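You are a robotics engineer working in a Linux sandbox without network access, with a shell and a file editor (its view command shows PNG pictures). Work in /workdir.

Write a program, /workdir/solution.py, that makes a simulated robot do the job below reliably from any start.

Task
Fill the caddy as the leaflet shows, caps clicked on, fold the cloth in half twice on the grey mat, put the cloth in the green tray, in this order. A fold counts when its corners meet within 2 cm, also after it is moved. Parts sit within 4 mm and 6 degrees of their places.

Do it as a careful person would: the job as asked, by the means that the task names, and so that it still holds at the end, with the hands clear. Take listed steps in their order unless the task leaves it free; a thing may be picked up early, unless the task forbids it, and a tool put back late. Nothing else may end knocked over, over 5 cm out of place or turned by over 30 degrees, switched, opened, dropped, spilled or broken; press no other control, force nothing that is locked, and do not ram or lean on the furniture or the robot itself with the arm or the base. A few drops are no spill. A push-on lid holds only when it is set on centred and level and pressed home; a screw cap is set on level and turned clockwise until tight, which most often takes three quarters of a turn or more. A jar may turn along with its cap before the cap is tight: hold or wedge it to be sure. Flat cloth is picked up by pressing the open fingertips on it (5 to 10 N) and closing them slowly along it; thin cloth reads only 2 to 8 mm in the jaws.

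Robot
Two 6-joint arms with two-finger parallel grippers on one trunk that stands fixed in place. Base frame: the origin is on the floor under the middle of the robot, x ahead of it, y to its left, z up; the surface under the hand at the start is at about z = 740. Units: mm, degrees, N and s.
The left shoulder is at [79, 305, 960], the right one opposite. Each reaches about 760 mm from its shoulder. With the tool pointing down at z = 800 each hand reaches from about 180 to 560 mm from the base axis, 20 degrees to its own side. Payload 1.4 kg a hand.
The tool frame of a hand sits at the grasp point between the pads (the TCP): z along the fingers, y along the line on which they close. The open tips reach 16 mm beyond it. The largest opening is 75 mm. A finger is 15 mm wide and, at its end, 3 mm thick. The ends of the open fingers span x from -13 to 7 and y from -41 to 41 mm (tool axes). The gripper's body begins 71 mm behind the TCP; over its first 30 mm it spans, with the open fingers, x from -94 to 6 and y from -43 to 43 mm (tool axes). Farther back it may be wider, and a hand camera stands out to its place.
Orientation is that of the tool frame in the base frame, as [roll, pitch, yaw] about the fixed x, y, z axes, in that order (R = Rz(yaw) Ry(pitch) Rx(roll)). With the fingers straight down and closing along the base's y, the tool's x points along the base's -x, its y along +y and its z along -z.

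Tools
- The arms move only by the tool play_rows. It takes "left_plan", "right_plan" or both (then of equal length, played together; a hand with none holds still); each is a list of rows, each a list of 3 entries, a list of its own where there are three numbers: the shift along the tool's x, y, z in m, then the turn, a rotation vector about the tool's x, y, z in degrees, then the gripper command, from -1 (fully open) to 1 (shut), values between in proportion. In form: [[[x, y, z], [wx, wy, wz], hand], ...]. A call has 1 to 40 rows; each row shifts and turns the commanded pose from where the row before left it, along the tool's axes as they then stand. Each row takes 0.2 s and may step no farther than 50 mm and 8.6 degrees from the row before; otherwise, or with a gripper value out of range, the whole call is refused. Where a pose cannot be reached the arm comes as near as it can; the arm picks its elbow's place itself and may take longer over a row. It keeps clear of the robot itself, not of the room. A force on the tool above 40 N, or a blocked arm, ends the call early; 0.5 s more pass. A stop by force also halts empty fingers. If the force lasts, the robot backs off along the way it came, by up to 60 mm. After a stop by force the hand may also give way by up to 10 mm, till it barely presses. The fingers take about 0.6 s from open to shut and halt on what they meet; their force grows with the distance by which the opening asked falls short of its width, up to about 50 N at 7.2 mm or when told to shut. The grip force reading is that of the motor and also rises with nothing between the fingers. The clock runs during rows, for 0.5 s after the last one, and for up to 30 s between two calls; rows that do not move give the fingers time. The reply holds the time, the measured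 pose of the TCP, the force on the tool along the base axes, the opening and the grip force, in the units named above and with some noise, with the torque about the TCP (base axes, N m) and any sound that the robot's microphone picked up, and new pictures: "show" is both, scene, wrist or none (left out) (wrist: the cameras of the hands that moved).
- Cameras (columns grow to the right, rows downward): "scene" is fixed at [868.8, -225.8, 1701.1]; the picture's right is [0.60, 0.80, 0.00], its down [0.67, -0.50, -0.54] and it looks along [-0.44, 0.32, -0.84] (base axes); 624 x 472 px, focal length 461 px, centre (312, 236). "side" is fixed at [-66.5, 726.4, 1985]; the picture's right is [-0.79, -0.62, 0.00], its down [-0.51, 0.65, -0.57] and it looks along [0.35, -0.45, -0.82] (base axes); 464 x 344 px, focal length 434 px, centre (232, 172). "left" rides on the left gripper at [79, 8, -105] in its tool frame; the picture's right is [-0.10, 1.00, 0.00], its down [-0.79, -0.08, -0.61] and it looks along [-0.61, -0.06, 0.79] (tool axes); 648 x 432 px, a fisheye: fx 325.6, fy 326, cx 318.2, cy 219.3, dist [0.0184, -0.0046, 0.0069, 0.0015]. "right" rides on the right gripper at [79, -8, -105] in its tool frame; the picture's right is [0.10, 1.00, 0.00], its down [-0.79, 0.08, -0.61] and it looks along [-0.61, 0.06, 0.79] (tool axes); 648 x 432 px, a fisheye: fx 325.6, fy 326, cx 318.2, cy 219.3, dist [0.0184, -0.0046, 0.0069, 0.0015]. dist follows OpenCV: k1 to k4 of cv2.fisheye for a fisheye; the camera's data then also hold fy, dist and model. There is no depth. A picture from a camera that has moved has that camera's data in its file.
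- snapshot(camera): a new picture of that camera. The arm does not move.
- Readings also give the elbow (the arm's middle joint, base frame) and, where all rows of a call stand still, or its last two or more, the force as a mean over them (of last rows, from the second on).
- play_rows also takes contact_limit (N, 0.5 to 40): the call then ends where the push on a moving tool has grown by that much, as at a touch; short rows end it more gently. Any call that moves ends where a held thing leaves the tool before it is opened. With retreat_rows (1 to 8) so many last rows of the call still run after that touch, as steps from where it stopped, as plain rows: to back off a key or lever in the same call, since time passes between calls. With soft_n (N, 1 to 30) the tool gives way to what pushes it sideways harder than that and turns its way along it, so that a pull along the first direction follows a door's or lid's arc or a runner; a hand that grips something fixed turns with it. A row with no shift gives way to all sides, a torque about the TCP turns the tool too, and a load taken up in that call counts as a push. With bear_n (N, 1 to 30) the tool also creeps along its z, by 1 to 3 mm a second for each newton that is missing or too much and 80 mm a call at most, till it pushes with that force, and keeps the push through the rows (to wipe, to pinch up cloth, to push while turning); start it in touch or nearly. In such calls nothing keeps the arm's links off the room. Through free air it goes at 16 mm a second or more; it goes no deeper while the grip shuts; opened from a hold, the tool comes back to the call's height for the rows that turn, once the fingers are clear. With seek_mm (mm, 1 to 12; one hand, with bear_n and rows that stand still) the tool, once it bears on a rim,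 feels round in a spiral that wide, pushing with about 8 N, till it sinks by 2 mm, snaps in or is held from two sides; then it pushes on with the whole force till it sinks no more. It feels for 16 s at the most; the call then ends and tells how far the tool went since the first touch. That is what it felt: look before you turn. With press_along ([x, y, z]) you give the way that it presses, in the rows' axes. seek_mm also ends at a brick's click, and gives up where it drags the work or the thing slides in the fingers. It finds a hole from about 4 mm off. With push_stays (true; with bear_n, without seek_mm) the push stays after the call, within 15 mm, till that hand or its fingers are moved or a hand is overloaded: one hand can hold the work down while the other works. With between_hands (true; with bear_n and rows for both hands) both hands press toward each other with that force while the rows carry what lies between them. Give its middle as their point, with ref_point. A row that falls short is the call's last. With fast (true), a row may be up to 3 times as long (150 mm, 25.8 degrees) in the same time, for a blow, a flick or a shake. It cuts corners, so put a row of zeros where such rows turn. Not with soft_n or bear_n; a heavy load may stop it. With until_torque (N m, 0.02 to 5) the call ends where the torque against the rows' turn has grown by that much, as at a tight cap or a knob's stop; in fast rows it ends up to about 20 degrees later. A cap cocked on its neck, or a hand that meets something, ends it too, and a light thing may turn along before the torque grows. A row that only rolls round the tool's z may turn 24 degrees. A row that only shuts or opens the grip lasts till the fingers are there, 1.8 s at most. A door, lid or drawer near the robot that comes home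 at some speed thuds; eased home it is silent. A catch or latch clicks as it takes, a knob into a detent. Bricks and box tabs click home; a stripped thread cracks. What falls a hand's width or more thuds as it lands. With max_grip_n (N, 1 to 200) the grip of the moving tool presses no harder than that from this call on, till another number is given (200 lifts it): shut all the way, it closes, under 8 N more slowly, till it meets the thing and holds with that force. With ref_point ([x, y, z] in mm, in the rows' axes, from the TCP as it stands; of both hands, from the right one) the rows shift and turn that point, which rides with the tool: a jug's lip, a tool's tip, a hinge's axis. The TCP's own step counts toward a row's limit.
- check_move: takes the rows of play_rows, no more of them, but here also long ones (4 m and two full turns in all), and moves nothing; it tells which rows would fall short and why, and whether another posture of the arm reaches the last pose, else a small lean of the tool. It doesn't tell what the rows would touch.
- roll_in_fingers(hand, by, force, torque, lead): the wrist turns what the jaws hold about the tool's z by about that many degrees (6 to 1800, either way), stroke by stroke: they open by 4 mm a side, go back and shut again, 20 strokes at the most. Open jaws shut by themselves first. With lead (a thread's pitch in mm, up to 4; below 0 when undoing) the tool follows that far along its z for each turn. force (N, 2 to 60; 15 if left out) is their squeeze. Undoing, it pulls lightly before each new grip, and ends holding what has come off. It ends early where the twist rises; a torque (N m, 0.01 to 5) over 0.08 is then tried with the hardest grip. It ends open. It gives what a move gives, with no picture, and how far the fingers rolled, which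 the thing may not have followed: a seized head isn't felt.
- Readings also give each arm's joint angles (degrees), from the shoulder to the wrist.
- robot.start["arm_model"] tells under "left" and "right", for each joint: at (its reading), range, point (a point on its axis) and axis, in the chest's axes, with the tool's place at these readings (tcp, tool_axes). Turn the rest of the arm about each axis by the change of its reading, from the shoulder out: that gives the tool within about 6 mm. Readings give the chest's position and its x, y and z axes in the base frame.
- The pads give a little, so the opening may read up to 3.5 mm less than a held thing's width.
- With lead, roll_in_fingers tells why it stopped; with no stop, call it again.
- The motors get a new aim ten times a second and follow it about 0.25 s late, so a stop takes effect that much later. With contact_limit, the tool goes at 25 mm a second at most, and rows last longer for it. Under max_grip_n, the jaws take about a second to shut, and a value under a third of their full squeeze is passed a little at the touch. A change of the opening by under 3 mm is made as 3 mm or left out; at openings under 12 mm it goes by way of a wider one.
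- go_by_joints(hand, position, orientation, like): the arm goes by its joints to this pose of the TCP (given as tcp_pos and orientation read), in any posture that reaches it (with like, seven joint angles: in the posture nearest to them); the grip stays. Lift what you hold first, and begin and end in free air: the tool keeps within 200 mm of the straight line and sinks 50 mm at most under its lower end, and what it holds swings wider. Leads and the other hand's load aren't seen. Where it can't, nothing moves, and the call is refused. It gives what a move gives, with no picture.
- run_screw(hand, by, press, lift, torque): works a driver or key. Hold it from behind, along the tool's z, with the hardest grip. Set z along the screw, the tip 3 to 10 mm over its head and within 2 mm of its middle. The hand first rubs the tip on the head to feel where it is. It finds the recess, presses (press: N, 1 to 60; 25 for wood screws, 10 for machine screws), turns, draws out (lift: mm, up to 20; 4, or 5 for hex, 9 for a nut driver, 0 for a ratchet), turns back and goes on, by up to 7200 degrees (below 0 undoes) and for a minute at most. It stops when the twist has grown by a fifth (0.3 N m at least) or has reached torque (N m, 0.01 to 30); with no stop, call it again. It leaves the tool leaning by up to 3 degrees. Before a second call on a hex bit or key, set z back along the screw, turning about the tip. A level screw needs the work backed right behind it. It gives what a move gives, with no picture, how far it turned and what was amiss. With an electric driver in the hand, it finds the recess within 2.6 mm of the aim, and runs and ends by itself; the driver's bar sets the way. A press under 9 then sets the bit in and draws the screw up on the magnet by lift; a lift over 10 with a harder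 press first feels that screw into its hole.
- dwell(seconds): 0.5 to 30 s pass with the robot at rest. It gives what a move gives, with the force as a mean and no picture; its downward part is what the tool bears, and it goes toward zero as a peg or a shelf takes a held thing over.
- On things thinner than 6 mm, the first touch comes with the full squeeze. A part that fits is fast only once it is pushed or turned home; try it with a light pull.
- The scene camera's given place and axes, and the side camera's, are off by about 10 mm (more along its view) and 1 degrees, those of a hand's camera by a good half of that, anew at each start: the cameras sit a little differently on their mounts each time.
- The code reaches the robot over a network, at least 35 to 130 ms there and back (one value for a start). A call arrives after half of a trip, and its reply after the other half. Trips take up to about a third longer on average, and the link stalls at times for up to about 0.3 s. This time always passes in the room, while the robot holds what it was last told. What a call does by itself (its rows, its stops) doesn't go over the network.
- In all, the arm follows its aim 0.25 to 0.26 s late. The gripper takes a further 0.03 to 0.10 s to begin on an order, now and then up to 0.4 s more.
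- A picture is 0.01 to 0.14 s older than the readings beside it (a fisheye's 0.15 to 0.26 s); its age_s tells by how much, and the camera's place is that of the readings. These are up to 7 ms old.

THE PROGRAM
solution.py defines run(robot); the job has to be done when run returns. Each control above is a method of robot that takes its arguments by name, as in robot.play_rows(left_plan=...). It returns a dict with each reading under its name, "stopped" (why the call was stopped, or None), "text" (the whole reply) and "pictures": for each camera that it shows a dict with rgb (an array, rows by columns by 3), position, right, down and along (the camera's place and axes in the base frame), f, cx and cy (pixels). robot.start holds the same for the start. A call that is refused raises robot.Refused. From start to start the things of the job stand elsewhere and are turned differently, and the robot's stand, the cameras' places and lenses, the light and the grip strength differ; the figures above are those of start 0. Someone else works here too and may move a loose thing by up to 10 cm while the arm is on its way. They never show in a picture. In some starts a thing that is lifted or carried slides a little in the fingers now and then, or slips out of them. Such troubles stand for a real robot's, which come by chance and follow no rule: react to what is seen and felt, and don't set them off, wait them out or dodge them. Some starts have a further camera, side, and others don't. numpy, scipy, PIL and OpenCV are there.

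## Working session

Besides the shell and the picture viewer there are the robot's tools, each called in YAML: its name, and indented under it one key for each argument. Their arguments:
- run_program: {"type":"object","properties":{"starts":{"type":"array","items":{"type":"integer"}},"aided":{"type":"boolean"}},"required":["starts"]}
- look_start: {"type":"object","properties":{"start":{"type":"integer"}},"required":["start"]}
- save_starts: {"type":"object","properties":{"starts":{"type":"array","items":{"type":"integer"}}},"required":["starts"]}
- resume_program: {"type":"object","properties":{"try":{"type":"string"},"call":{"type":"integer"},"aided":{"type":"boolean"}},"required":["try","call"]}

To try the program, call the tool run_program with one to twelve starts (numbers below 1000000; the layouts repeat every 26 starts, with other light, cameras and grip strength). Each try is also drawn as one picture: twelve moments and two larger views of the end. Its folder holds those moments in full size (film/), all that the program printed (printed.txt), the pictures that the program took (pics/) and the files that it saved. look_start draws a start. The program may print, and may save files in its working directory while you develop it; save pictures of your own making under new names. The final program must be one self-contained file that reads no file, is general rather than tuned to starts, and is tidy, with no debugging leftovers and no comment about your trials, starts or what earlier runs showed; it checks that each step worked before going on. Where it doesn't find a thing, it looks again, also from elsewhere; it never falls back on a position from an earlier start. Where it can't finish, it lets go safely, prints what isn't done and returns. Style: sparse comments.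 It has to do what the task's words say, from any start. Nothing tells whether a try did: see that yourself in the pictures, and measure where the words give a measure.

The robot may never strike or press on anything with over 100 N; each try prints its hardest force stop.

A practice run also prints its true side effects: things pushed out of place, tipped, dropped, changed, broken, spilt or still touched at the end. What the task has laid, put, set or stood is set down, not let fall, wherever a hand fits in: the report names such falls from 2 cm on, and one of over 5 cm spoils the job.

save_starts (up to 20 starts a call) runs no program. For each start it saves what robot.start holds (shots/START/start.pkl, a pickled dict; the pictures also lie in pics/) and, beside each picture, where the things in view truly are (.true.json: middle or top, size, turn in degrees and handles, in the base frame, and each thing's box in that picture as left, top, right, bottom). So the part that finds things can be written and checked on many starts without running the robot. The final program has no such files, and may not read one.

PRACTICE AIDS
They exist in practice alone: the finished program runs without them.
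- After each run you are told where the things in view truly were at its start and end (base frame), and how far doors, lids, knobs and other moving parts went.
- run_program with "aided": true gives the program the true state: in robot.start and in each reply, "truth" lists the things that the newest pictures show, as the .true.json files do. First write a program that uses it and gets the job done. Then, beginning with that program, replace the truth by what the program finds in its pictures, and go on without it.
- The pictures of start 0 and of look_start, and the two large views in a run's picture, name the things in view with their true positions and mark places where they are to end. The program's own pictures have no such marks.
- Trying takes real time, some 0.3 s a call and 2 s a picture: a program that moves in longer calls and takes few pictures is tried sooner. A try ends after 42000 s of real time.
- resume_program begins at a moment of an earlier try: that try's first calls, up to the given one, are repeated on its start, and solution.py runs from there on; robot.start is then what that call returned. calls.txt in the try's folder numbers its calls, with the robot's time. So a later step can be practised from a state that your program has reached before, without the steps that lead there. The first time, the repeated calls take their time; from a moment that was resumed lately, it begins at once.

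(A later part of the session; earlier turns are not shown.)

View /workdir/tmp/a.png

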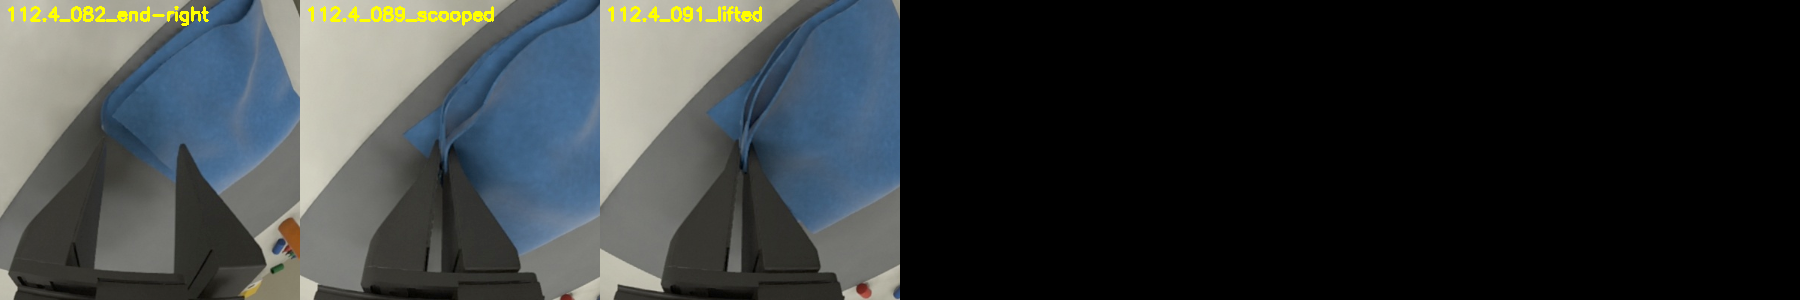

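```bash
cd /workdir && python3 - <<'EOF'
from ed import *
f='src/l_pinch.py'
block(f,'    def sweep_up(self','    def spread(self','''    def sweep_up(self, arm, tool, way, corner):
        """The outer finger slides lightly over the ground till it has all tips on it; then the inner one comes down, and it folds them up against that."""
        side = np.array([0, np.sign(tool.R[:, 1] @ way) * arm.opening / 2, 0])
        outer, inner = fingertip(tool.R) - side, fingertip(tool.R) + side
        self.touch(arm, tool, .6 * way - K('light', 1.5) * UP, outer)
        self.say('touch', arm, corner, way)  # dev
        for _ in range(3):
            short = K('engage', 8) - (arm.tool().carry(outer[None])[0] - corner) @ way
            if short > 2:
                self.push(arm, short * way, outer, int(short / 8) + 1)
                self.say('push', arm, corner, way)  # dev
        tool = arm.tool()
        lean = np.degrees(np.arcsin(tool.R[2] @ unit(side))) - K('level', 3)
        pinned = Pose(tool.p + tool.R @ outer, turn(lean * np.cross(UP, way)) @ tool.R) * Pose(-outer)
        self.play({arm: arm.order + arm.line(pinned) - arm.q})
        self.say('pin', arm, corner, way)  # dev
        widths = np.r_[np.linspace(arm.opening, 13, int(arm.opening / 6)), 0]
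        closed = arm.opening - np.r_[widths[1:], 0, 0]
        with suppress(Slipped):
            self.play({arm: arm.order + np.outer(closed / 2, self.sideways(arm, way))}, [arm.grip] + [jaw(width) for width in widths[1:]] + [1.])
        self.say('shut', arm, corner, way)  # dev
        with suppress(Slipped):
            self.relax(arm)
        return arm.opening > HELD

''')
block(f,'    def astride(self','    def rise(self','''    def astride(self, arm, edge, way, facing, depth, layers, out=6.):
        """The pose with one fingertip so far outside an edge, and the other so deep on the cloth."""
        if layers > 1:
            spot = level(edge + way * (depth / 2 - out), MAT + depth / 6)
            return self.posture(arm, spot, way, facing, [19], width=depth, also=[40 * UP, way * (depth / 2 + out + 8)])
        outer, inner = self.ground(edge - out * way), self.ground(edge + depth * way) + 1.1 * (depth + out) / (depth - 4)
        spot = level(edge + way * (depth - out) / 2, (outer + inner) / 2)
        return self.posture(arm, spot, way, facing, [np.degrees((inner - outer) / (depth + out))], width=depth + out, also=[40 * UP, way * (depth + out) / 2])

''')
f='src/m_cloth.py'
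sub(f,"        self.hover(arm, place(6)[0], depth + 6)","        self.hover(arm, place(6)[0], depth + 6 * (layers == 1))")
sub(f,"        self.grip([arm], depth + out)\n","")
sub(f,"*place(arm.opening - depth), depth)","*place(out), corner)")
sub(f,"K('deepest', 36)","K('deepest', 30)")
sub(f,"depth - 6, 4)","depth, 4)")
open('dev/cdbg.py','a').write('''
def _say(self, tag, arm, corner, way):
    C = _corners(self)
    if C is None: return
    F = np.array([way, np.cross(UP, way), UP]); C = (C[[2, 1, 0, 3] if norm(C[0] - C[1]) < 150 else [3, 0]] - corner) @ F.T
    T = arm.tool(); f = T.carry(fingertip(T.R) + np.array([[0, 1, 0], [0, -1, 0]]) * arm.opening / 2); f = (f[np.argsort(f @ way)] - corner) @ F.T
    log('.%-6s' % tag, '%.0f %.0f %.1f %.1f #' % (*f[0], f[1, 2]), '|'.join('%.0f %.0f %.0f' % tuple(c) for c in C), arm.opening)
Motion.say = _say
''')
EOF
./var.sh 091 "[dict()]" dbg cdbg cgo
```

```text
(no output)
```

resume_program:
  try: "091_start4"
  call: 76
  aided: true

```text
start 4: the program ran to its end; ended at 216 s after 19 calls; force stops 0; side effects: wb cloth is still touched; picture: runs/113_start4/film.png
truly, at the start (base frame, mm): marker caddy middle [601.0, 348.0, 763.0], turned 131.0 degrees; black marker middle [373.0, 447.0, 755.0], turned -90.0 degrees; blue marker middle [373.0, 535.0, 755.0], turned -90.0 degrees; red marker middle [373.0, 405.0, 755.0], turned -90.0 degrees; green marker middle [373.0, 491.0, 755.0], turned -90.0 degrees; board eraser middle [580.0, 525.0, 755.0], turned 60.0 degrees; board spray bottle middle [388.0, 284.0, 798.0], turned -156.0 degrees; black marker cap middle [320.0, 331.0, 750.0], turned -85.0 degrees; blue marker cap middle [431.0, 357.0, 750.0], turned -128.0 degrees;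 red marker cap middle [476.0, 251.0, 751.0], turned 85.0 degrees; green marker cap middle [487.0, 554.0, 750.0], turned 136.0 degrees; cloth middle [511.0, 55.0, 744.0], its own corners [[341.0, 189.0, 743.0], [376.0, -115.0, 743.0], [681.0, -74.0, 743.0], [648.0, 213.0, 743.0]], 99% lying open; grey mat top [484.0, 45.0, 742.0], turned -90.0 degrees; tray top [662.0, -274.0, 744.0], turned -88.0 degrees
truly, at the end (base frame, mm): marker caddy middle [601.0, 348.0, 763.0], turned 131.0 degrees; black marker middle [373.0, 447.0, 755.0], turned -90.0 degrees; blue marker middle [373.0, 535.0, 755.0], turned -90.0 degrees; red marker middle [373.0, 405.0, 755.0], turned -90.0 degrees; green marker middle [373.0, 491.0, 755.0], turned -90.0 degrees; board eraser middle [580.0, 525.0, 755.0], turned 60.0 degrees; board spray bottle middle [388.0, 284.0, 798.0], turned -156.0 degrees; black marker cap middle [320.0, 331.0, 750.0], turned -85.0 degrees; blue marker cap middle [431.0, 357.0, 750.0], turned -128.0 degrees; red marker cap middle [476.0, 251.0, 751.0], turned 85.0 degrees; green marker cap middle [487.0, 554.0, 750.0], turned 136.0 degrees; cloth middle [361.0, -58.0, 750.0], its own corners [[404.0, -99.0, 788.0], [402.0, -101.0, 791.0], [423.0, -127.0, 743.0], [397.0, -103.0, 774.0]], 26% lying open; grey mat top [484.0, 45.0, 742.0], turned -90.0 degrees; tray top [662.0, -274.0, 744.0], turned -88.0 degrees; green tray middle [662.0, -274.0, 755.0], turned -88.0 degrees; blue charging module middle [559.0, -440.0, 762.0], turned -87.0 degrees
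calls 95 real 74
```

```bash
cd /workdir && ./cs.sh 113 | tail -n +3; ./cv.sh 6 '113*/[sv]_*'
```

```text
 drape -1 way 48 tilts [23. 19. 21. 26. 31.]
end 9.0,-9.3
.touch -16 -3 0.6 10.5 # 1 1 1|-4 -5 13|1 -6 4|4 1 7 29.6
.push 1 -4 1.0 10.5 # 1 1 1|-2 -5 14|7 -10 4|16 1 7 29.8
.push 10 -6 0.8 10.4 # 11 0 1|7 -6 13|14 -12 4|25 -2 9 29.6
.pin 11 -7 2.9 4.7 # 11 0 1|11 -5 16|14 -12 7|28 -1 5 29.6
.shut 38 -6 4.2 4.3 # 8 -0 1|37 -3 21|38 -6 18|39 2 4 2.7
scooped 93 -16, 26, 18| -17, 24, 21| -22, 21, 4| SPREAD 36 xy 30 top 31 74.9 2.7 
lifted 95 -20, 27, 45| -22, 25, 48| -27, 23, 31| SPREAD 58 xy 35 top 49 74.9 2.7 
STUCK missed
```

View /workdir/tmp/a.png

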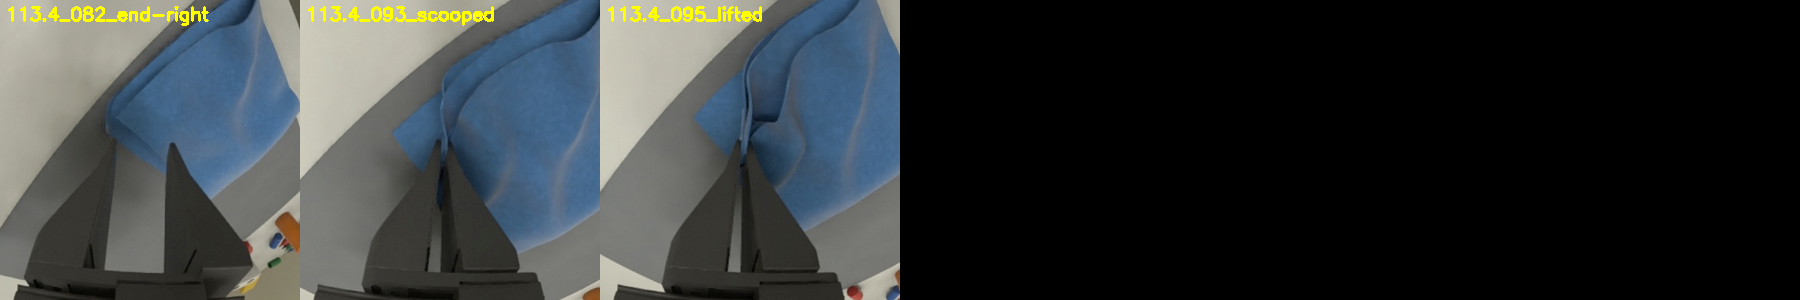

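```bash
cd /workdir && python3 - <<'EOF'
from ed import *
f='src/l_pinch.py'
block(f,"        tool = arm.tool()\n        lean = np.degrees(np.arcsin(tool.R[2] @ unit(side)))","        self.say('shut'",'''        tool, step = arm.tool(), K('step', 5.5)
        widths = np.r_[np.linspace(arm.opening, 13, int(arm.opening / 5)), 0, 0, 0]
        leans = np.degrees(np.arcsin(tool.R[2] @ unit(side)) - np.arcsin(step / np.maximum(widths, 17)))
        R = turn(np.outer(leans, np.cross(UP, way))) @ tool.R
        tips = tool.p + tool.R @ outer + np.outer(arm.opening - widths, way)
        orders = arm.order - arm.q + arm.joints(Pose(tips, R) * Pose(np.outer(widths / arm.opening, side) - fingertip(tool.R)))
        self.play({arm: np.linspace(arm.order, orders[0], 4)[1:]})
        self.say('pin', arm, corner, way)  # dev
        with suppress(Slipped):
            self.play({arm: orders[1:]}, [arm.grip] + [jaw(width) for width in widths[1:-1]])
''')
sub(f,"outer, inner = fingertip(tool.R) - side, fingertip(tool.R) + side","outer = fingertip(tool.R) - side")
sub(f,"K('engage', 8)","K('engage', 2)")
sub(f,"K('light', 1.5)","K('light', 2)")
sub(f,"MAT + depth / 6)","MAT + depth / 5)")
sub(f,"[19], width=depth","[23], width=depth")
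sub('src/m_cloth.py',"K('deepest', 30)","K('deepest', 34)")
EOF
./var.sh 091 "[dict()]" dbg cdbg cgo
```

```text
(no output)
```

resume_program:
  try: "091_start4"
  call: 76
  aided: true

```text
start 4: the program ran to its end; ended at 218 s after 19 calls; force stops 0; side effects: wb cloth is still touched; picture: runs/114_start4/film.png
truly, at the start (base frame, mm): marker caddy middle [601.0, 348.0, 763.0], turned 131.0 degrees; black marker middle [373.0, 447.0, 755.0], turned -90.0 degrees; blue marker middle [373.0, 535.0, 755.0], turned -90.0 degrees; red marker middle [373.0, 405.0, 755.0], turned -90.0 degrees; green marker middle [373.0, 491.0, 755.0], turned -90.0 degrees; board eraser middle [580.0, 525.0, 755.0], turned 60.0 degrees; board spray bottle middle [388.0, 284.0, 798.0], turned -156.0 degrees; black marker cap middle [320.0, 331.0, 750.0], turned -85.0 degrees; blue marker cap middle [431.0, 357.0, 750.0], turned -128.0 degrees; red marker cap middle [476.0, 251.0, 751.0], turned 85.0 degrees; green marker cap middle [487.0, 554.0, 750.0], turned 136.0 degrees; cloth middle [511.0, 55.0, 744.0], its own corners [[341.0, 189.0, 743.0], [376.0, -115.0, 743.0], [681.0, -74.0, 743.0], [648.0, 213.0, 743.0]], 99% lying open; grey mat top [484.0, 45.0, 742.0], turned -90.0 degrees; tray top [662.0, -274.0, 744.0], turned -88.0 degrees
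truly, at the end (base frame, mm): marker caddy middle [601.0, 348.0, 763.0], turned 131.0 degrees; black marker middle [373.0, 447.0, 755.0], turned -90.0 degrees; blue marker middle [373.0, 535.0, 755.0], turned -90.0 degrees; red marker middle [373.0, 405.0, 755.0], turned -90.0 degrees; green marker middle [373.0, 491.0, 755.0], turned -90.0 degrees; board eraser middle [580.0, 525.0, 755.0], turned 60.0 degrees; board spray bottle middle [388.0, 284.0, 798.0], turned -156.0 degrees; black marker cap middle [320.0, 331.0, 750.0], turned -85.0 degrees; blue marker cap middle [431.0, 357.0, 750.0], turned -128.0 degrees; red marker cap middle [476.0, 251.0, 751.0], turned 85.0 degrees; green marker cap middle [487.0, 554.0, 750.0], turned 136.0 degrees; cloth middle [360.0, -57.0, 752.0], its own corners [[402.0, -90.0, 792.0], [406.0, -89.0, 795.0], [419.0, -125.0, 743.0], [394.0, -96.0, 787.0]], 25% lying open; grey mat top [484.0, 45.0, 742.0], turned -90.0 degrees; tray top [662.0, -274.0, 744.0], turned -88.0 degrees; green tray middle [662.0, -274.0, 755.0], turned -88.0 degrees; blue charging module middle [559.0, -440.0, 762.0], turned -87.0 degrees
calls 95 real 88
```

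```bash
cd /workdir && ./cs.sh 114 | tail -n +3; ./cv.sh 6 '114*/[sv]_*'
```

```text
 drape -1 way -42 tilts [15. 7. 12. 13. 21.]
end 8.8,-9.7
.touch -18 -1 0.8 14.9 # 1 1 1|-4 -5 13|1 -6 4|2 1 11 35.7
.push -5 -3 1.2 13.5 # 1 1 1|-4 -5 13|1 -6 4|7 -1 10 32.9
.push -1 -4 1.0 13.1 # 1 1 1|-3 -5 13|1 -6 4|11 -1 9 32.9
.push 2 -4 1.1 13.1 # 2 1 1|-1 -6 13|3 -7 4|15 -3 9 32.9
.pin 4 -5 0.8 6.5 # 4 1 1|2 -6 13|5 -7 4|19 -0 7 32.9
.shut 45 -3 4.2 5.8 # 13 2 1|39 -13 24|41 -9 23|43 2 18 4.4
scooped 93 -10, 29, 24| -6, 30, 25| -19, 23, 19| SPREAD 39 xy 30 top 27 74.9 4.4 
lifted 95 -18, 35, 49| -14, 36, 52| -26, 28, 44| SPREAD 65 xy 39 top 53 74.9 4.4 
STUCK missed
```

View /workdir/tmp/a.png

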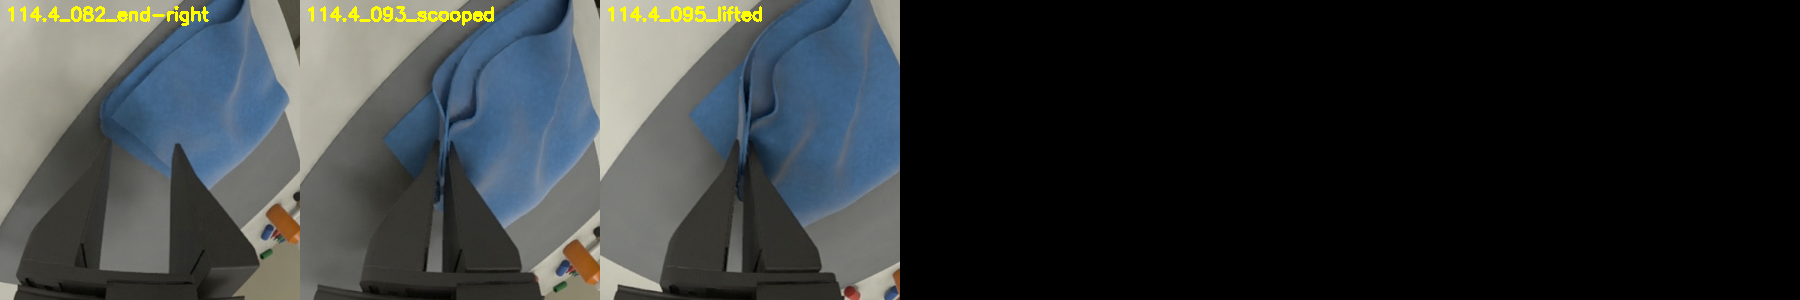

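```bash
cd /workdir
for r in 095 096 098; do ./cs.sh $r | grep -v "^==\|^STOW\|drape" | cut -c1-120; done; grep -ah "^FOLD_ONCE" runs/08[2-9]*/out.txt | cut -c1-90 | sed 's/ c3 [^|]*|//; s/  */ /g'
```

```text
VARIANT {}
scooped 88 -0, 18, 25| 13, 26, 0| 5, 17, 37| SPREAD 41 xy 30 top 38 74.9 3.6 
lifted 90 0, 25, 51| 15, 27, 26| 5, 26, 62| SPREAD 67 xy 31 top 66 74.9 3.6 
STUCK missed
VARIANT {'deepest': 38, 'aside': 10}
scooped 89 -4, -8, 41| -8, -5, 23| -3, -7, 42| SPREAD 43 xy 9 top 46 74.9 4.0 
lifted 91 -5, 2, 42| -7, 1, 23| -2, 3, 42| SPREAD 42 xy 7 top 69 74.9 4.0 
laid 94 11, -6, 28| -3, -17, 19| -4, -21, 36| SPREAD 42 xy 22 top 80 74.9 3.0 
opened 97 -13, -0, 36| -25, -2, 18| -57, -18, 12| SPREAD 61 xy 59 top 77 74.9 23.6 
VARIANT {'skew': 90, 'deepest': 17, 'forth': 0, 'advance': 0, 'corner': 85}
scooped 89 1, -3, 23| 2, 2, 15| -3, 4, 18| SPREAD 23 xy 8 top 47 74.9 4.9 
lifted 91 1, -4, 23| 2, 1, 15| -3, 3, 18| SPREAD 23 xy 8 top 76 74.9 4.8 
laid 94 -5, -1, 26| 1, 1, 16| 18, 2, 20| SPREAD 27 xy 23 top 61 74.9 4.6 
opened 97 -4, -21, 13| -12, -8, 9| 14, -10, 16| SPREAD 27 xy 26 top 58 74.9 23.6 
FOLD_ONCE 75 18, -15, 0| 10, 0, 5| 293 308 top 20 35.7 35.9 
FOLD_ONCE 51 -3, -2, 12| 19, 15, 0| 292 308 top 19 35.8 36.5 
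FOLD_ONCE 66 -6, -7, 9| 2, 6, 11| 295 309 top 39 35.8 36.1 
FOLD_ONCE 56 -3, -5, 9| -4, 9, 13| 292 306 top 14 36.3 35.5 
FOLD_ONCE 50 3, -6, 2| -3, 15, 13| 287 308 top 20 36.3 35.9 
FOLD_ONCE 63 0, -7, 14| 0, 10, 2| 291 308 top 20 39.2 39.2 
FOLD_ONCE 53 -7, -6, 14| -4, 16, 14| 286 308 top 15 36.5 35.7 
FOLD_ONCE 54 -12, -12, 29| 6, 25, 13| 270 306 top 30 36.1 35.9 
```

```bash
cd /workdir && cat > dev/pw.py <<'EOF'
def run(robot):
    robot = Rec(robot)
    try:
        pick_variant(); b = restore(Folder, robot); arm = b.right; corner, edges = b.stack; way = -unit(sum(edges))
        for trial in K('trials', [{}]):
            corner = level(b.corners()[2]); say = lambda tag: b.say(tag, arm, corner, way); log(trial)
            arm.facing, out, width, lean = trial.get('facing', -1), 14, trial.get('width', 44), trial.get('lean', 25)
            tool = b.posture(arm, level(corner + way * (width / 2 * np.cos(np.radians(lean)) - out), MAT + width / 2 * np.sin(np.radians(lean))), way, arm.facing, [lean], width=width, also=[40 * UP])
            b.hover(arm, tool, width)
            point = fingertip(tool.R) - [0, np.sign(tool.R[:, 1] @ way) * width / 2, 0]
            b.touch(arm, tool, .6 * way - 2 * UP, point)
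            for _ in range(3):
                short = 3 - (arm.tool().carry(point[None])[0] - corner) @ way
                if short > 2: b.push(arm, short * way, point, 2)
            say('push'); b.relax(arm); start = arm.tool()
            for p in trial.get('path', [(4, 6), (9, 15), (16, 26), (24, 36)]):
                b.glide(arm, start.shifted(p[0] * way + p[1] * UP), 4); say('lift')
            cv2.imwrite('v_%03d_top.jpg' % robot.n, b.look(arm).rgb[..., ::-1])
            widths = np.r_[np.linspace(arm.opening, 13, int(arm.opening / 5)), 0]; closed = arm.opening - np.r_[widths[1:], 0, 0]
            with suppress(Slipped):
                b.play({arm: arm.order + np.outer(-closed * trial.get('back', .35), b.sideways(arm, np.sign(tool.R[:, 1] @ way) * tool.R[:, 1]))}, [arm.grip] + [jaw(w) for w in widths[1:]] + [1.])
            say('closed'); low = arm.tool(); b.glide(arm, low.shifted(60 * UP + 30 * way)); say('up')
            cv2.imwrite('v_%03d_up.jpg' % robot.n, b.look(arm).rgb[..., ::-1])
            b.glide(arm, low.shifted(-8 * way)); b.carry({arm: [low.shifted(-k * way) for k in (14, 20, 26)]}, 6, 44); b.glide(arm, low.shifted(-35 * way + 35 * UP)); say('free')
    except Exception: print(traceback.format_exc()[-300:]); log(traceback.format_exc())
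EOF
./var.sh 091 "[dict(trials=[{},dict(lean=40,path=[(4,6),(9,15),(16,26),(28,36),(38,30)])])]" dbg cdbg pw
```

```text
(no output)
```

resume_program:
  try: "091_start4"
  call: 76
  aided: true

```text
start 4: the program ran to its end; ended at 227 s after 41 calls; force stops 0; side effects: none; picture: runs/115_start4/film.png
truly, at the start (base frame, mm): marker caddy middle [601.0, 348.0, 763.0], turned 131.0 degrees; black marker middle [373.0, 447.0, 755.0], turned -90.0 degrees; blue marker middle [373.0, 535.0, 755.0], turned -90.0 degrees; red marker middle [373.0, 405.0, 755.0], turned -90.0 degrees; green marker middle [373.0, 491.0, 755.0], turned -90.0 degrees; board eraser middle [580.0, 525.0, 755.0], turned 60.0 degrees; board spray bottle middle [388.0, 284.0, 798.0], turned -156.0 degrees; black marker cap middle [320.0, 331.0, 750.0], turned -85.0 degrees; blue marker cap middle [431.0, 357.0, 750.0], turned -128.0 degrees; red marker cap middle [476.0, 251.0, 751.0], turned 85.0 degrees; green marker cap middle [487.0, 554.0, 750.0], turned 136.0 degrees; cloth middle [511.0, 55.0, 744.0], its own corners [[341.0, 189.0, 743.0], [376.0, -115.0, 743.0], [681.0, -74.0, 743.0], [648.0, 213.0, 743.0]], 99% lying open; grey mat top [484.0, 45.0, 742.0], turned -90.0 degrees; tray top [662.0, -274.0, 744.0], turned -88.0 degrees
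truly, at the end (base frame, mm): marker caddy middle [601.0, 348.0, 763.0], turned 131.0 degrees; black marker middle [373.0, 447.0, 755.0], turned -90.0 degrees; blue marker middle [373.0, 535.0, 755.0], turned -90.0 degrees; red marker middle [373.0, 405.0, 755.0], turned -90.0 degrees; green marker middle [373.0, 491.0, 755.0], turned -90.0 degrees; board eraser middle [580.0, 525.0, 755.0], turned 60.0 degrees; board spray bottle middle [388.0, 284.0, 798.0], turned -156.0 degrees; black marker cap middle [320.0, 331.0, 750.0], turned -85.0 degrees; blue marker cap middle [431.0, 357.0, 750.0], turned -128.0 degrees; red marker cap middle [476.0, 251.0, 751.0], turned 85.0 degrees; green marker cap middle [487.0, 554.0, 750.0], turned 136.0 degrees; cloth middle [369.0, -58.0, 746.0], its own corners [[443.0, -125.0, 756.0], [435.0, -137.0, 746.0], [423.0, -126.0, 743.0], [444.0, -112.0, 762.0]], 27% lying open; grey mat top [484.0, 45.0, 742.0], turned -90.0 degrees; tray top [662.0, -274.0, 744.0], turned -88.0 degrees; green tray middle [662.0, -274.0, 755.0], turned -88.0 degrees; blue charging module middle [559.0, -440.0, 762.0], turned -87.0 degrees
```

```bash
cd /workdir && ./cs.sh 115 | tail -n +3; ./cv.sh 6 '115*/[sv]_*'
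```

```text
{}
.push 6 -4 1.4 19.5 # 7 -1 1|2 -7 13|7 -7 6|6 -1 22 43.7
.lift 10 -4 7.1 25.1 # 12 0 6|8 -7 18|11 -6 13|6 -0 29 43.7
.lift 15 -4 15.1 33.1 # 16 -0 14|10 2 29|13 -8 31|11 0 38 43.7
.lift 21 -3 26.2 44.1 # 6 -1 1|21 3 41|25 -6 40|23 4 50 43.7
.lift 30 -5 36.6 54.5 # 6 -1 1|25 -5 51|29 -6 46|29 1 56 43.7
.closed 37 -5 42.7 43.9 # 6 -1 1|35 -4 54|38 -7 48|35 2 58 2.9
.up 69 -5 103.7 104.9 # 4 -1 1|65 -5 114|68 -7 108|64 1 118 2.9
.free -17 -6 68.6 87.2 # 5 -2 1|-12 -4 5|1 -5 16|1 -14 14 44.5
{'lean': 40, 'path': [(4, 6), (9, 15), (16, 26), (28, 36), (38, 30)]}
.push 1 -1 3.4 31.5 # 6 0 1|-3 -3 0|-3 -3 19|-4 -14 20 44.5
.lift 4 -0 8.1 36.3 # 1 0 1|-15 -2 4|-3 -4 19|-3 -14 19 44.5
.lift 9 -0 18.4 46.5 # 1 0 1|-15 -2 4|2 -4 29|3 -15 31 44.5
.lift 16 0 30.2 58.3 # 1 0 1|-15 -2 4|10 -2 42|8 -14 44 44.5
.lift 29 -0 40.6 68.8 # 1 0 1|-15 -2 4|26 -3 54|27 -14 58 44.5
.lift 38 -0 34.5 62.7 # 1 0 1|-15 -2 4|35 -5 50|34 -15 60 44.5
.closed 44 -2 42.5 44.1 # 1 0 1|-15 -2 4|37 -7 55|36 -15 57 2.5
.up 74 -3 101.6 103.2 # 1 0 1|-15 -2 4|64 -7 113|64 -17 116 2.5
.free -6 -2 64.1 92.4 # 1 0 1|-15 -2 4|-11 -16 14|-2 -25 20 44.5
```

View /workdir/tmp/a.png

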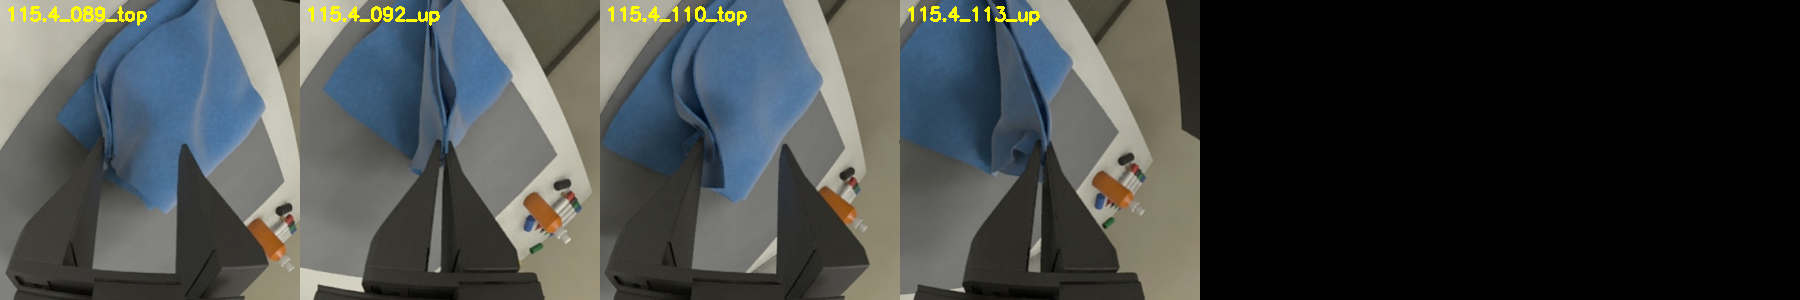

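```bash
cd /workdir
cp src/l_pinch.py dev/old4_l_pinch.txt; cp src/m_cloth.py dev/old4_m_cloth.txt; cp dev/old3_l_pinch.txt src/l_pinch.py; cp dev/old3_m_cloth.txt src/m_cloth.py
python3 - <<'EOF'
import off,glob,numpy as np
np.set_printoptions(precision=0,suppress=True,linewidth=200)
for d in sorted(glob.glob('runs/08[23]_start*')):
    L=open(d+'/out.txt',errors='ignore').read().splitlines()
    far=[int(l.split()[2]) for l in L if l.startswith('far')]; end=[int(l.split()[1]) for l in L if l.startswith('FOLD_ONCE')]
    if not far: continue
    out=[];m=None
    for n,name,kw,r in off.load(d+'/log.pkl'):
        T={t['name']:t for t in r.get('truth') or []}
        if 'grey mat' in T: m=np.array(T['grey mat']['top'])
        if 'cloth' in T and n in (far[0]-4,far[0]-2,end[0]):
            C=np.array(T['cloth']['own_corners']); out.append((C[2:]-m)[:,:2].ravel())
    print(d[5:],m[:2],*out)
EOF
```

```text
082_start0 [484.  45.] [ 124. -149.   96.  152.] [ 124. -149.   96.  152.] [ -64. -183.  -58.  125.]
082_start2 [484.  -5.] [ 151. -166.  124.  128.] [ 150. -167.  124.  128.] [ -23. -131.  -15.  177.]
082_start3 [484.  -5.] [ 160. -154.  102.  151.] [ 160. -154.  100.  150.] [ -52. -156.  -33.  152.]
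082_start4 [484.  45.] [ 197. -119.  162.  170.] [ 197. -119.  162.  170.] [ -45. -190.  -35.  116.]
083_start0 [484.  45.] [ 133. -135.   89.  156.] [ 133. -135.   89.  156.] [ -31. -177.  -11.  130.]
083_start3 [484.  -5.] [ 162. -141.   99.  153.] [ 159. -139.   90.  157.] [ -31. -131.  -27.  177.]
083_start4 [484.  45.] [ 197. -119.  163.  169.] [ 196. -119.  160.  171.] [ -58. -177.  -38.  130.]
083_start5 [ 434. -105.] [ 151. -111.  108.  174.] [ 148. -111.  105.  174.] [ -36. -181.  -24.  125.]
```

```bash
cd /workdir && python3 - <<'EOF'
from ed import *
f='src/m_cloth.py'
block(f,'    def fold_once(self','    def over(self','''    def far_corners(self, corners, radius):
        left = unit(corners[self.left] - corners[self.right])
        for arm in self.arms:
            view = self.look(arm)
            seen = cloth_corner([view], corners[arm], np.cross(left, UP), HAND[arm.side] * left, MAT + 1, radius)
            self.tell('far ' + arm.side, seen, view)  # dev
            corners[arm] = corners[arm] if seen is None else seen
        log('  at', *(self.mat.inv().carry(np.array(list(corners.values())))[:, :2].round()))  # dev
        return Pose(sum(corners.values()) / 2, rot(2, bearing(corners[self.left] - corners[self.right]) - 90))

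    def fold_once(self):
        """Both hands take the near corners, draw the cloth to the near part of the mat and lay them on the far ones."""
        depths = self.take_corners(self.quad(self.mat.p, MAT + 2))
        span = norm(self.tip(self.left) - self.tip(self.right))
        spot = lambda arm, edge, back, up: (edge * Pose([-back - depths[arm] / 2 ** .5, HAND[arm.side] * span / 2 - K('bias', 3), up])).p
        way = lambda arm, edge, yaw: rot(2, HAND[arm.side] * yaw) @ edge.R[:, 0]
        move = lambda edge, *vias: self.carry({arm: [self.holding(arm, spot(arm, edge, back, up), way(arm, edge, yaw)) for back, up, yaw in vias] for arm in self.arms}, 12, free=False)
        goal = self.mat * flat(np.clip(474 - self.mat.p[0], -20, 0), 8, 0)
        corners = {arm: (goal * Pose([20, HAND[arm.side] * SIDE / 2, 0])).p for arm in self.arms}
        move(goal, (50, 235, 0))
        miss = (goal.inv() * self.far_corners(corners, 70)).p
        move(goal * flat(-np.clip(miss[0], 10, 70), -np.clip(miss[1], -30, 30), 0), (50, 235, 0), (105, 165, 0))
        move(self.far_corners(corners, 70), (135, 130, 10), (65, 62, 32))
        edge = self.far_corners(corners, 40)
        move(edge, (20, 22, 45))
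        self.unroll({arm: (spot(arm, edge, K('short', 0), 0), way(arm, edge, 45)) for arm in self.arms}, max(depths.values()), 1)
        self.ends = corners

    def fold_again(self):
        """One hand peels the left end over: first toward the crease, which flips the end, then out to the right corners."""
        arm = self.left if self.mat.p[1] > -80 else self.right
        corner, target = self.ends[self.left], self.ends[self.right]
        across = unit(target - corner)
        ahead, depth = np.cross(UP, across), K('deep', 32)
        self.park(self.other(arm))
        corner, held = self.pick(arm, corner, (ahead, -across), depth, 2, [1])
        onward = unit(across + ahead)
        hinge = target - K('hx', 17) * ahead - K('hy', 7) * across
        self.carry({arm: [self.holding(arm, hinge + on * across - back * ahead + up * UP, rot(2, -yaw) @ across) for on, back, up, yaw in K('peel', PEEL)]}, K('step', 12))
        self.unroll({arm: (hinge, onward)}, depth, 2)
        self.stack = target, (ahead, across)

''')
sub(f,"2 * depth + 30","2 * depth + K('more', 38)")
sub(f,"        self.shot('hang')  # dev\n","")
sub('src/l_pinch.py',"self.bearing_on(arm, -1.5 * UP, fingertip(tool.R)), 3)","self.bearing_on(arm, -K('f4', 2.5) * UP, fingertip(tool.R)), 3)")
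sub('src/l_pinch.py',"        self.tell('pat')  # dev\n","")
EOF
cat > cz.sh <<'EOF'
#!/bin/bash
# cz.sh RUN : very compact cloth log
./cs.sh $1 | grep -av "^VAR.*{}\|^opened.* 30[0-9] top\|^laid\|^FOLD_AG\|^STOW\|^ span\|^scooped.*SPREAD" | sed 's/end [^ ]* pinch \(.\)[a-z]* tilt/\1/; s/ far / /g; s/inner slid/sl/; s/opening/o/; s/tilts[^]]*]//; s/\. / /g; s/\.]/]/g; s/pinch right//' | tr '\n' '~' | sed 's/~ at/ at/g; s/~\([lr] \)/ ; \1/g; s/~far/ /g' | tr '~' '\n' | sed 's/  */ /g'
EOF
chmod +x cz.sh; grep -n "def flat" -A3 src/a_kin.py; ./var.sh 0 "[dict()]" dbg cdbg cgo
```

```text
(no output)
```

run_program:
  starts: [4,3]
  aided: true

```text
start 4: the program ran to its end; ended at 224 s after 93 calls; force stops 0; side effects: wb cloth is still touched; picture: runs/116_start4/film.png
truly, at the start (base frame, mm): marker caddy middle [601.0, 348.0, 763.0], turned 131.0 degrees; black marker middle [373.0, 447.0, 755.0], turned -90.0 degrees; blue marker middle [373.0, 535.0, 755.0], turned -90.0 degrees; red marker middle [373.0, 405.0, 755.0], turned -90.0 degrees; green marker middle [373.0, 491.0, 755.0], turned -90.0 degrees; board eraser middle [580.0, 525.0, 755.0], turned 60.0 degrees; board spray bottle middle [388.0, 284.0, 798.0], turned -156.0 degrees; black marker cap middle [320.0, 331.0, 750.0], turned -85.0 degrees; blue marker cap middle [431.0, 357.0, 750.0], turned -128.0 degrees; red marker cap middle [476.0, 251.0, 751.0], turned 85.0 degrees; green marker cap middle [487.0, 554.0, 750.0], turned 136.0 degrees; cloth middle [511.0, 55.0, 744.0], its own corners [[341.0, 189.0, 743.0], [376.0, -115.0, 743.0], [681.0, -74.0, 743.0], [648.0, 213.0, 743.0]], 99% lying open; grey mat top [484.0, 45.0, 742.0], turned -90.0 degrees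; tray top [662.0, -274.0, 744.0], turned -88.0 degrees
truly, at the end (base frame, mm): marker caddy middle [601.0, 348.0, 763.0], turned 131.0 degrees; black marker middle [373.0, 447.0, 755.0], turned -90.0 degrees; blue marker middle [373.0, 535.0, 755.0], turned -90.0 degrees; red marker middle [373.0, 405.0, 755.0], turned -90.0 degrees; green marker middle [373.0, 491.0, 755.0], turned -90.0 degrees; board eraser middle [580.0, 525.0, 755.0], turned 60.0 degrees; board spray bottle middle [388.0, 284.0, 798.0], turned -156.0 degrees; black marker cap middle [320.0, 331.0, 750.0], turned -85.0 degrees; blue marker cap middle [431.0, 357.0, 750.0], turned -128.0 degrees; red marker cap middle [476.0, 251.0, 751.0], turned 85.0 degrees; green marker cap middle [487.0, 554.0, 750.0], turned 136.0 degrees; cloth middle [410.0, -12.0, 762.0], its own corners [[463.0, -117.0, 790.0], [462.0, -114.0, 779.0], [457.0, -111.0, 783.0], [487.0, 115.0, 743.0]], 31% lying open; grey mat top [484.0, 45.0, 742.0], turned -90.0 degrees; tray top [662.0, -274.0, 744.0], turned -88.0 degrees; green tray middle [662.0, -274.0, 755.0], turned -88.0 degrees; blue charging module middle [559.0, -440.0, 762.0], turned -87.0 degrees
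calls 93 real 339

start 3: the program ran to its end; ended at 252 s after 107 calls; force stops 0; side effects: none; picture: runs/116_start3/film.png
truly, at the start (base frame, mm): marker caddy middle [557.0, 248.0, 763.0], turned -171.0 degrees; black marker middle [373.0, 397.0, 755.0], turned -90.0 degrees; blue marker middle [373.0, 485.0, 755.0], turned -90.0 degrees; red marker middle [373.0, 355.0, 755.0], turned -90.0 degrees; green marker middle [373.0, 441.0, 755.0], turned -90.0 degrees; board eraser middle [669.0, 444.0, 755.0], turned 115.0 degrees; board spray bottle middle [512.0, 400.0, 798.0], turned -144.0 degrees; black marker cap middle [531.0, 483.0, 750.0], turned 92.0 degrees; blue marker cap middle [363.0, 272.0, 750.0], turned -70.0 degrees; red marker cap middle [464.0, 522.0, 750.0], turned -166.0 degrees; green marker cap middle [273.0, 469.0, 750.0], turned 80.0 degrees; cloth middle [473.0, -29.0, 744.0], its own corners [[293.0, 92.0, 743.0], [351.0, -208.0, 743.0], [652.0, -145.0, 743.0], [598.0, 139.0, 743.0]], 99% lying open; grey mat top [484.0, -5.0, 742.0], turned -90.0 degrees; tray top [680.0, -327.0, 744.0], turned -90.0 degrees
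truly, at the end (base frame, mm): marker caddy middle [557.0, 248.0, 763.0], turned -171.0 degrees; black marker middle [373.0, 397.0, 755.0], turned -90.0 degrees; blue marker middle [373.0, 485.0, 755.0], turned -90.0 degrees; red marker middle [373.0, 355.0, 755.0], turned -90.0 degrees; green marker middle [373.0, 441.0, 755.0], turned -90.0 degrees; board eraser middle [669.0, 444.0, 755.0], turned 115.0 degrees; board spray bottle middle [512.0, 400.0, 798.0], turned -144.0 degrees; black marker cap middle [531.0, 483.0, 750.0], turned 92.0 degrees; blue marker cap middle [363.0, 272.0, 750.0], turned -70.0 degrees; red marker cap middle [464.0, 522.0, 750.0], turned -166.0 degrees; green marker cap middle [273.0, 469.0, 750.0], turned 80.0 degrees; cloth middle [692.0, -258.0, 760.0], its own corners [[601.0, -388.0, 751.0], [609.0, -374.0, 747.0], [816.0, -186.0, 744.0], [782.0, -197.0, 743.0]], 32% lying open; grey mat top [484.0, -5.0, 742.0], turned -90.0 degrees; tray top [680.0, -327.0, 744.0], turned -90.0 degrees
calls 107 real 422
```

```bash
cd /workdir && ./cz.sh 116; ./cv.sh 5 '116*/s_*' '116*/v_*[tn]ed.jpg' ; ./cv.sh 4 '116*/s_*[nw].*' '116*/v_*ted.jpg'
```

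```text
== runs/116_start3 ; l 7 z -2.2 0.5 -> 0.3 sl -12.3 o 1.7 ; r 13 z -1.9 1.0 -> 0.6 sl -5.4 o 2.5 at [ 62 148] [ 41 -163] 3.8,0.3 1.7,-2.5 at [ 16 159] [ -11 -150] 3.7,0.0 1.2,-1.3 at [ 14 159] [ -11 -149]
FOLD_ONCE 49 -6, -12, 17| -9, 11, 13| 285 308 top 18 35.8 36.4 ; l 7 z 0.5 4.5 -> 2.7 sl -1.7 o 1.4
scooped 61 1, -2, 7| -7, 13, 13| 275 290 top 18 1.4 36.4 
opened 68 -6, -12, 8| 2, 1, 5| 12, 212, 13| SPREAD 225 xy 225 top 49 40.0 36.4 
 drape 1 way -135 tilt 1 z -0.6 0.4 -> -0.2 sl -28.6 o 3.6
lifted 87 4, -4, 10| 2, 0, 1| 16, 200,-20| SPREAD 207 xy 204 top 54 40.0 3.4 
opened 93 187,-228, 16| 176,-220, 2| 8, -35, -1| SPREAD 295 xy 295 top 56 40.0 24.4 
patted 105 182,-232, 7| 169,-223, 3| 8, -35, -1| SPREAD 295 xy 295 top 55 40.0 0.0 
== runs/116_start4 ; l 3 z -0.5 0.0 -> -0.1 sl 3.7 o 1.7 ; r 3 z -0.4 0.6 -> 0.3 sl 1.5 o 1.9 at [ 40 138] [ 2 -146] 3.4,1.8 1.5,-1.1 at [ 8 147] [ -32 -162] 3.2,0.3 1.7,-0.1 at [ 6 145] [ -29 -161]
FOLD_ONCE 58 -3, -12, 14| -8, 10, 13| 287 308 top 18 36.5 35.5 ; l 7 z -0.6 3.6 -> 1.7 sl -1.7 o 1.7
scooped 68 4, -6, 4| -7, 11, 13| 275 291 top 19 1.7 35.5 
opened 75 -1, -3, 9| 2, 0, 8| 27, 238, 3| SPREAD 242 xy 242 top 43 39.5 35.5 
 drape 1 way 138 tilt 1 z -0.5 0.3 -> -0.4 sl -30.2 o 4.8
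lifted 93 6, -6, 7| 5, -3, -4| 24, 227,-40| SPREAD 238 xy 233 top 62 74.7 4.6 
STUCK missed
```

View /workdir/tmp/a.png

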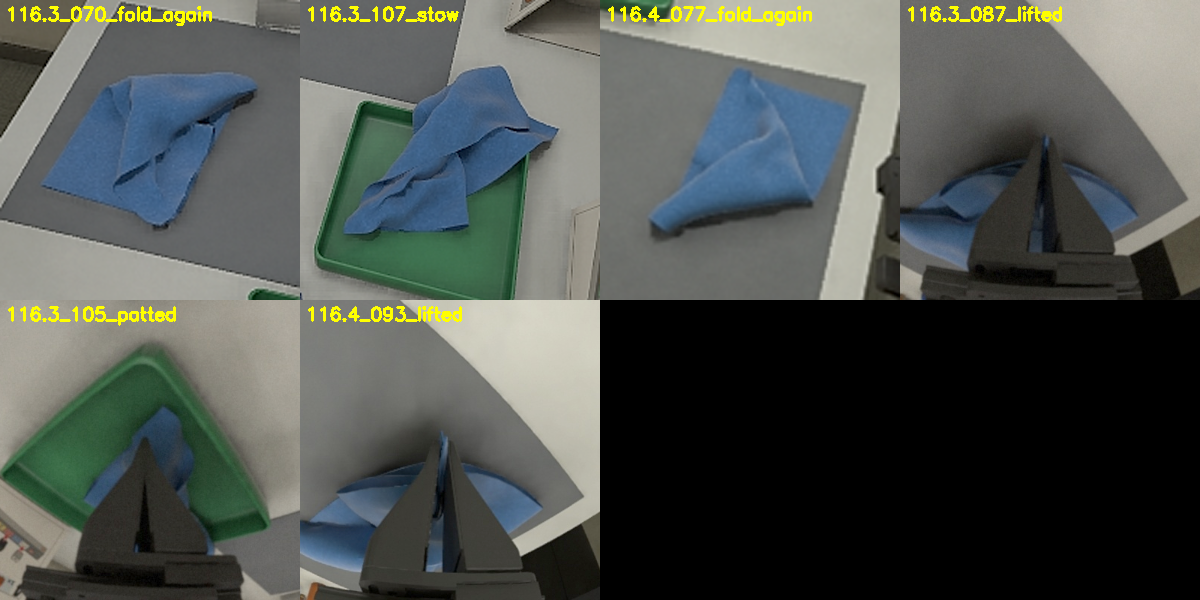

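```bash
cd /workdir
python3 - <<'EOF'
from ed import *
f='src/l_pinch.py'
block(f,'    def scoop(self','    def straddle(self','''    def scoop(self, arm, tool, way, layers):
        """The inner finger holds the cloth down while the outer one sweeps the edge up against it; tells whether that caught it.

        The hand leans ever more, to keep the outer finger on the ground. Where that meets the mat's edge, the inner one does the rest."""
        self.touch(arm, tool, 2 * way - 8 * UP if layers == 1 else K('side', 1.5) * way - K('f2', 3.5) * UP)
        self.fingers(arm, way)  # dev
        grounds = [self.ground(self.tip(arm) + (step - arm.opening / 2) * way) for step in range(int(arm.opening))]
        free = np.argmax(np.r_[np.diff(grounds) > 0, True])
        widths = np.r_[np.linspace(arm.opening, 13, int(arm.opening / 6))[1:], 0, 0, 0]
        closed, tool = arm.opening - widths, arm.tool()
        leans = np.degrees(THICK[layers] / np.maximum(widths, 16) - THICK[layers] / arm.opening) * (layers > 1)
        tools = Pose(self.tip(arm) + np.outer(np.minimum(closed, free) - closed / 2, way), turn(np.outer(leans, np.cross(way, UP))) @ tool.R) * Pose(-TIP)
        with suppress(Slipped):
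            self.play({arm: arm.order + arm.joints(tools) - arm.joints(tool)}, [arm.grip] + [jaw(width) for width in widths[:-1]])
        self.fingers(arm, way)  # dev
        arm.grasp = self.tip(arm)
        with suppress(Slipped):
            self.relax(arm)
        return arm.opening > HELD

''')
sub(f,"{1: 1.1, 2: K('t2', 3), 4: K('t4', 7.5)}[layers] * (depth + out) / (depth - 4)","THICK[layers]")
sub(f,"HELD = .7\n","HELD = .7\nTHICK = {1: 1.5, 2: 2.2}\n")
f='src/m_cloth.py'
block(f,"        if layers == 1:\n            corner = seen","        self.tell('scooped'","""        corner = seen if layers == 1 else corner + (seen - corner) / 2
        held = self.scoop(arm, *place(6), layers)
""")
sub(f,"        self.tell('scooped', None, self.look(arm))  # dev","        if layers > 1: self.tell('scooped', None, self.look(arm))  # dev")
sub(f,"        onward = unit(across + ahead)\n","""        self.rise(arm, 25)
        self.tell('raised', None, self.look(arm))  # dev
        if self.corners()[3, 2] < MAT + 8: raise Stuck('missed')  # dev
        onward = unit(across + ahead)
""")
sub(f,"K('deep', 32)","K('deep', 31)")
EOF
./var.sh 116 "[dict()]" dbg cdbg cgo
```

```text
(no output)
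```

resume_program:
  try: "116_start4"
  call: 58
  aided: true

```text
start 4: the program ran to its end; ended at 267 s after 52 calls; force stops 0; side effects: none; picture: runs/117_start4/film.png
truly, at the start (base frame, mm): marker caddy middle [601.0, 348.0, 763.0], turned 131.0 degrees; black marker middle [373.0, 447.0, 755.0], turned -90.0 degrees; blue marker middle [373.0, 535.0, 755.0], turned -90.0 degrees; red marker middle [373.0, 405.0, 755.0], turned -90.0 degrees; green marker middle [373.0, 491.0, 755.0], turned -90.0 degrees; board eraser middle [580.0, 525.0, 755.0], turned 60.0 degrees; board spray bottle middle [388.0, 284.0, 798.0], turned -156.0 degrees; black marker cap middle [320.0, 331.0, 750.0], turned -85.0 degrees; blue marker cap middle [431.0, 357.0, 750.0], turned -128.0 degrees; red marker cap middle [476.0, 251.0, 751.0], turned 85.0 degrees; green marker cap middle [487.0, 554.0, 750.0], turned 136.0 degrees; cloth middle [511.0, 55.0, 744.0], its own corners [[341.0, 189.0, 743.0], [376.0, -115.0, 743.0], [681.0, -74.0, 743.0], [648.0, 213.0, 743.0]], 99% lying open; grey mat top [484.0, 45.0, 742.0], turned -90.0 degrees; tray top [662.0, -274.0, 744.0], turned -88.0 degrees
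truly, at the end (base frame, mm): marker caddy middle [601.0, 348.0, 763.0], turned 131.0 degrees; black marker middle [373.0, 447.0, 755.0], turned -90.0 degrees; blue marker middle [373.0, 535.0, 755.0], turned -90.0 degrees; red marker middle [373.0, 405.0, 755.0], turned -90.0 degrees; green marker middle [373.0, 491.0, 755.0], turned -90.0 degrees; board eraser middle [580.0, 525.0, 755.0], turned 60.0 degrees; board spray bottle middle [388.0, 284.0, 798.0], turned -156.0 degrees; black marker cap middle [320.0, 331.0, 750.0], turned -85.0 degrees; blue marker cap middle [431.0, 357.0, 750.0], turned -128.0 degrees; red marker cap middle [476.0, 251.0, 751.0], turned 85.0 degrees; green marker cap middle [487.0, 554.0, 750.0], turned 136.0 degrees; cloth middle [682.0, -255.0, 760.0], its own corners [[587.0, -212.0, 746.0], [602.0, -194.0, 749.0], [609.0, -203.0, 745.0], [594.0, -206.0, 751.0]], 22% lying open; grey mat top [484.0, 45.0, 742.0], turned -90.0 degrees; tray top [662.0, -274.0, 744.0], turned -88.0 degrees
calls 110 real 276
```

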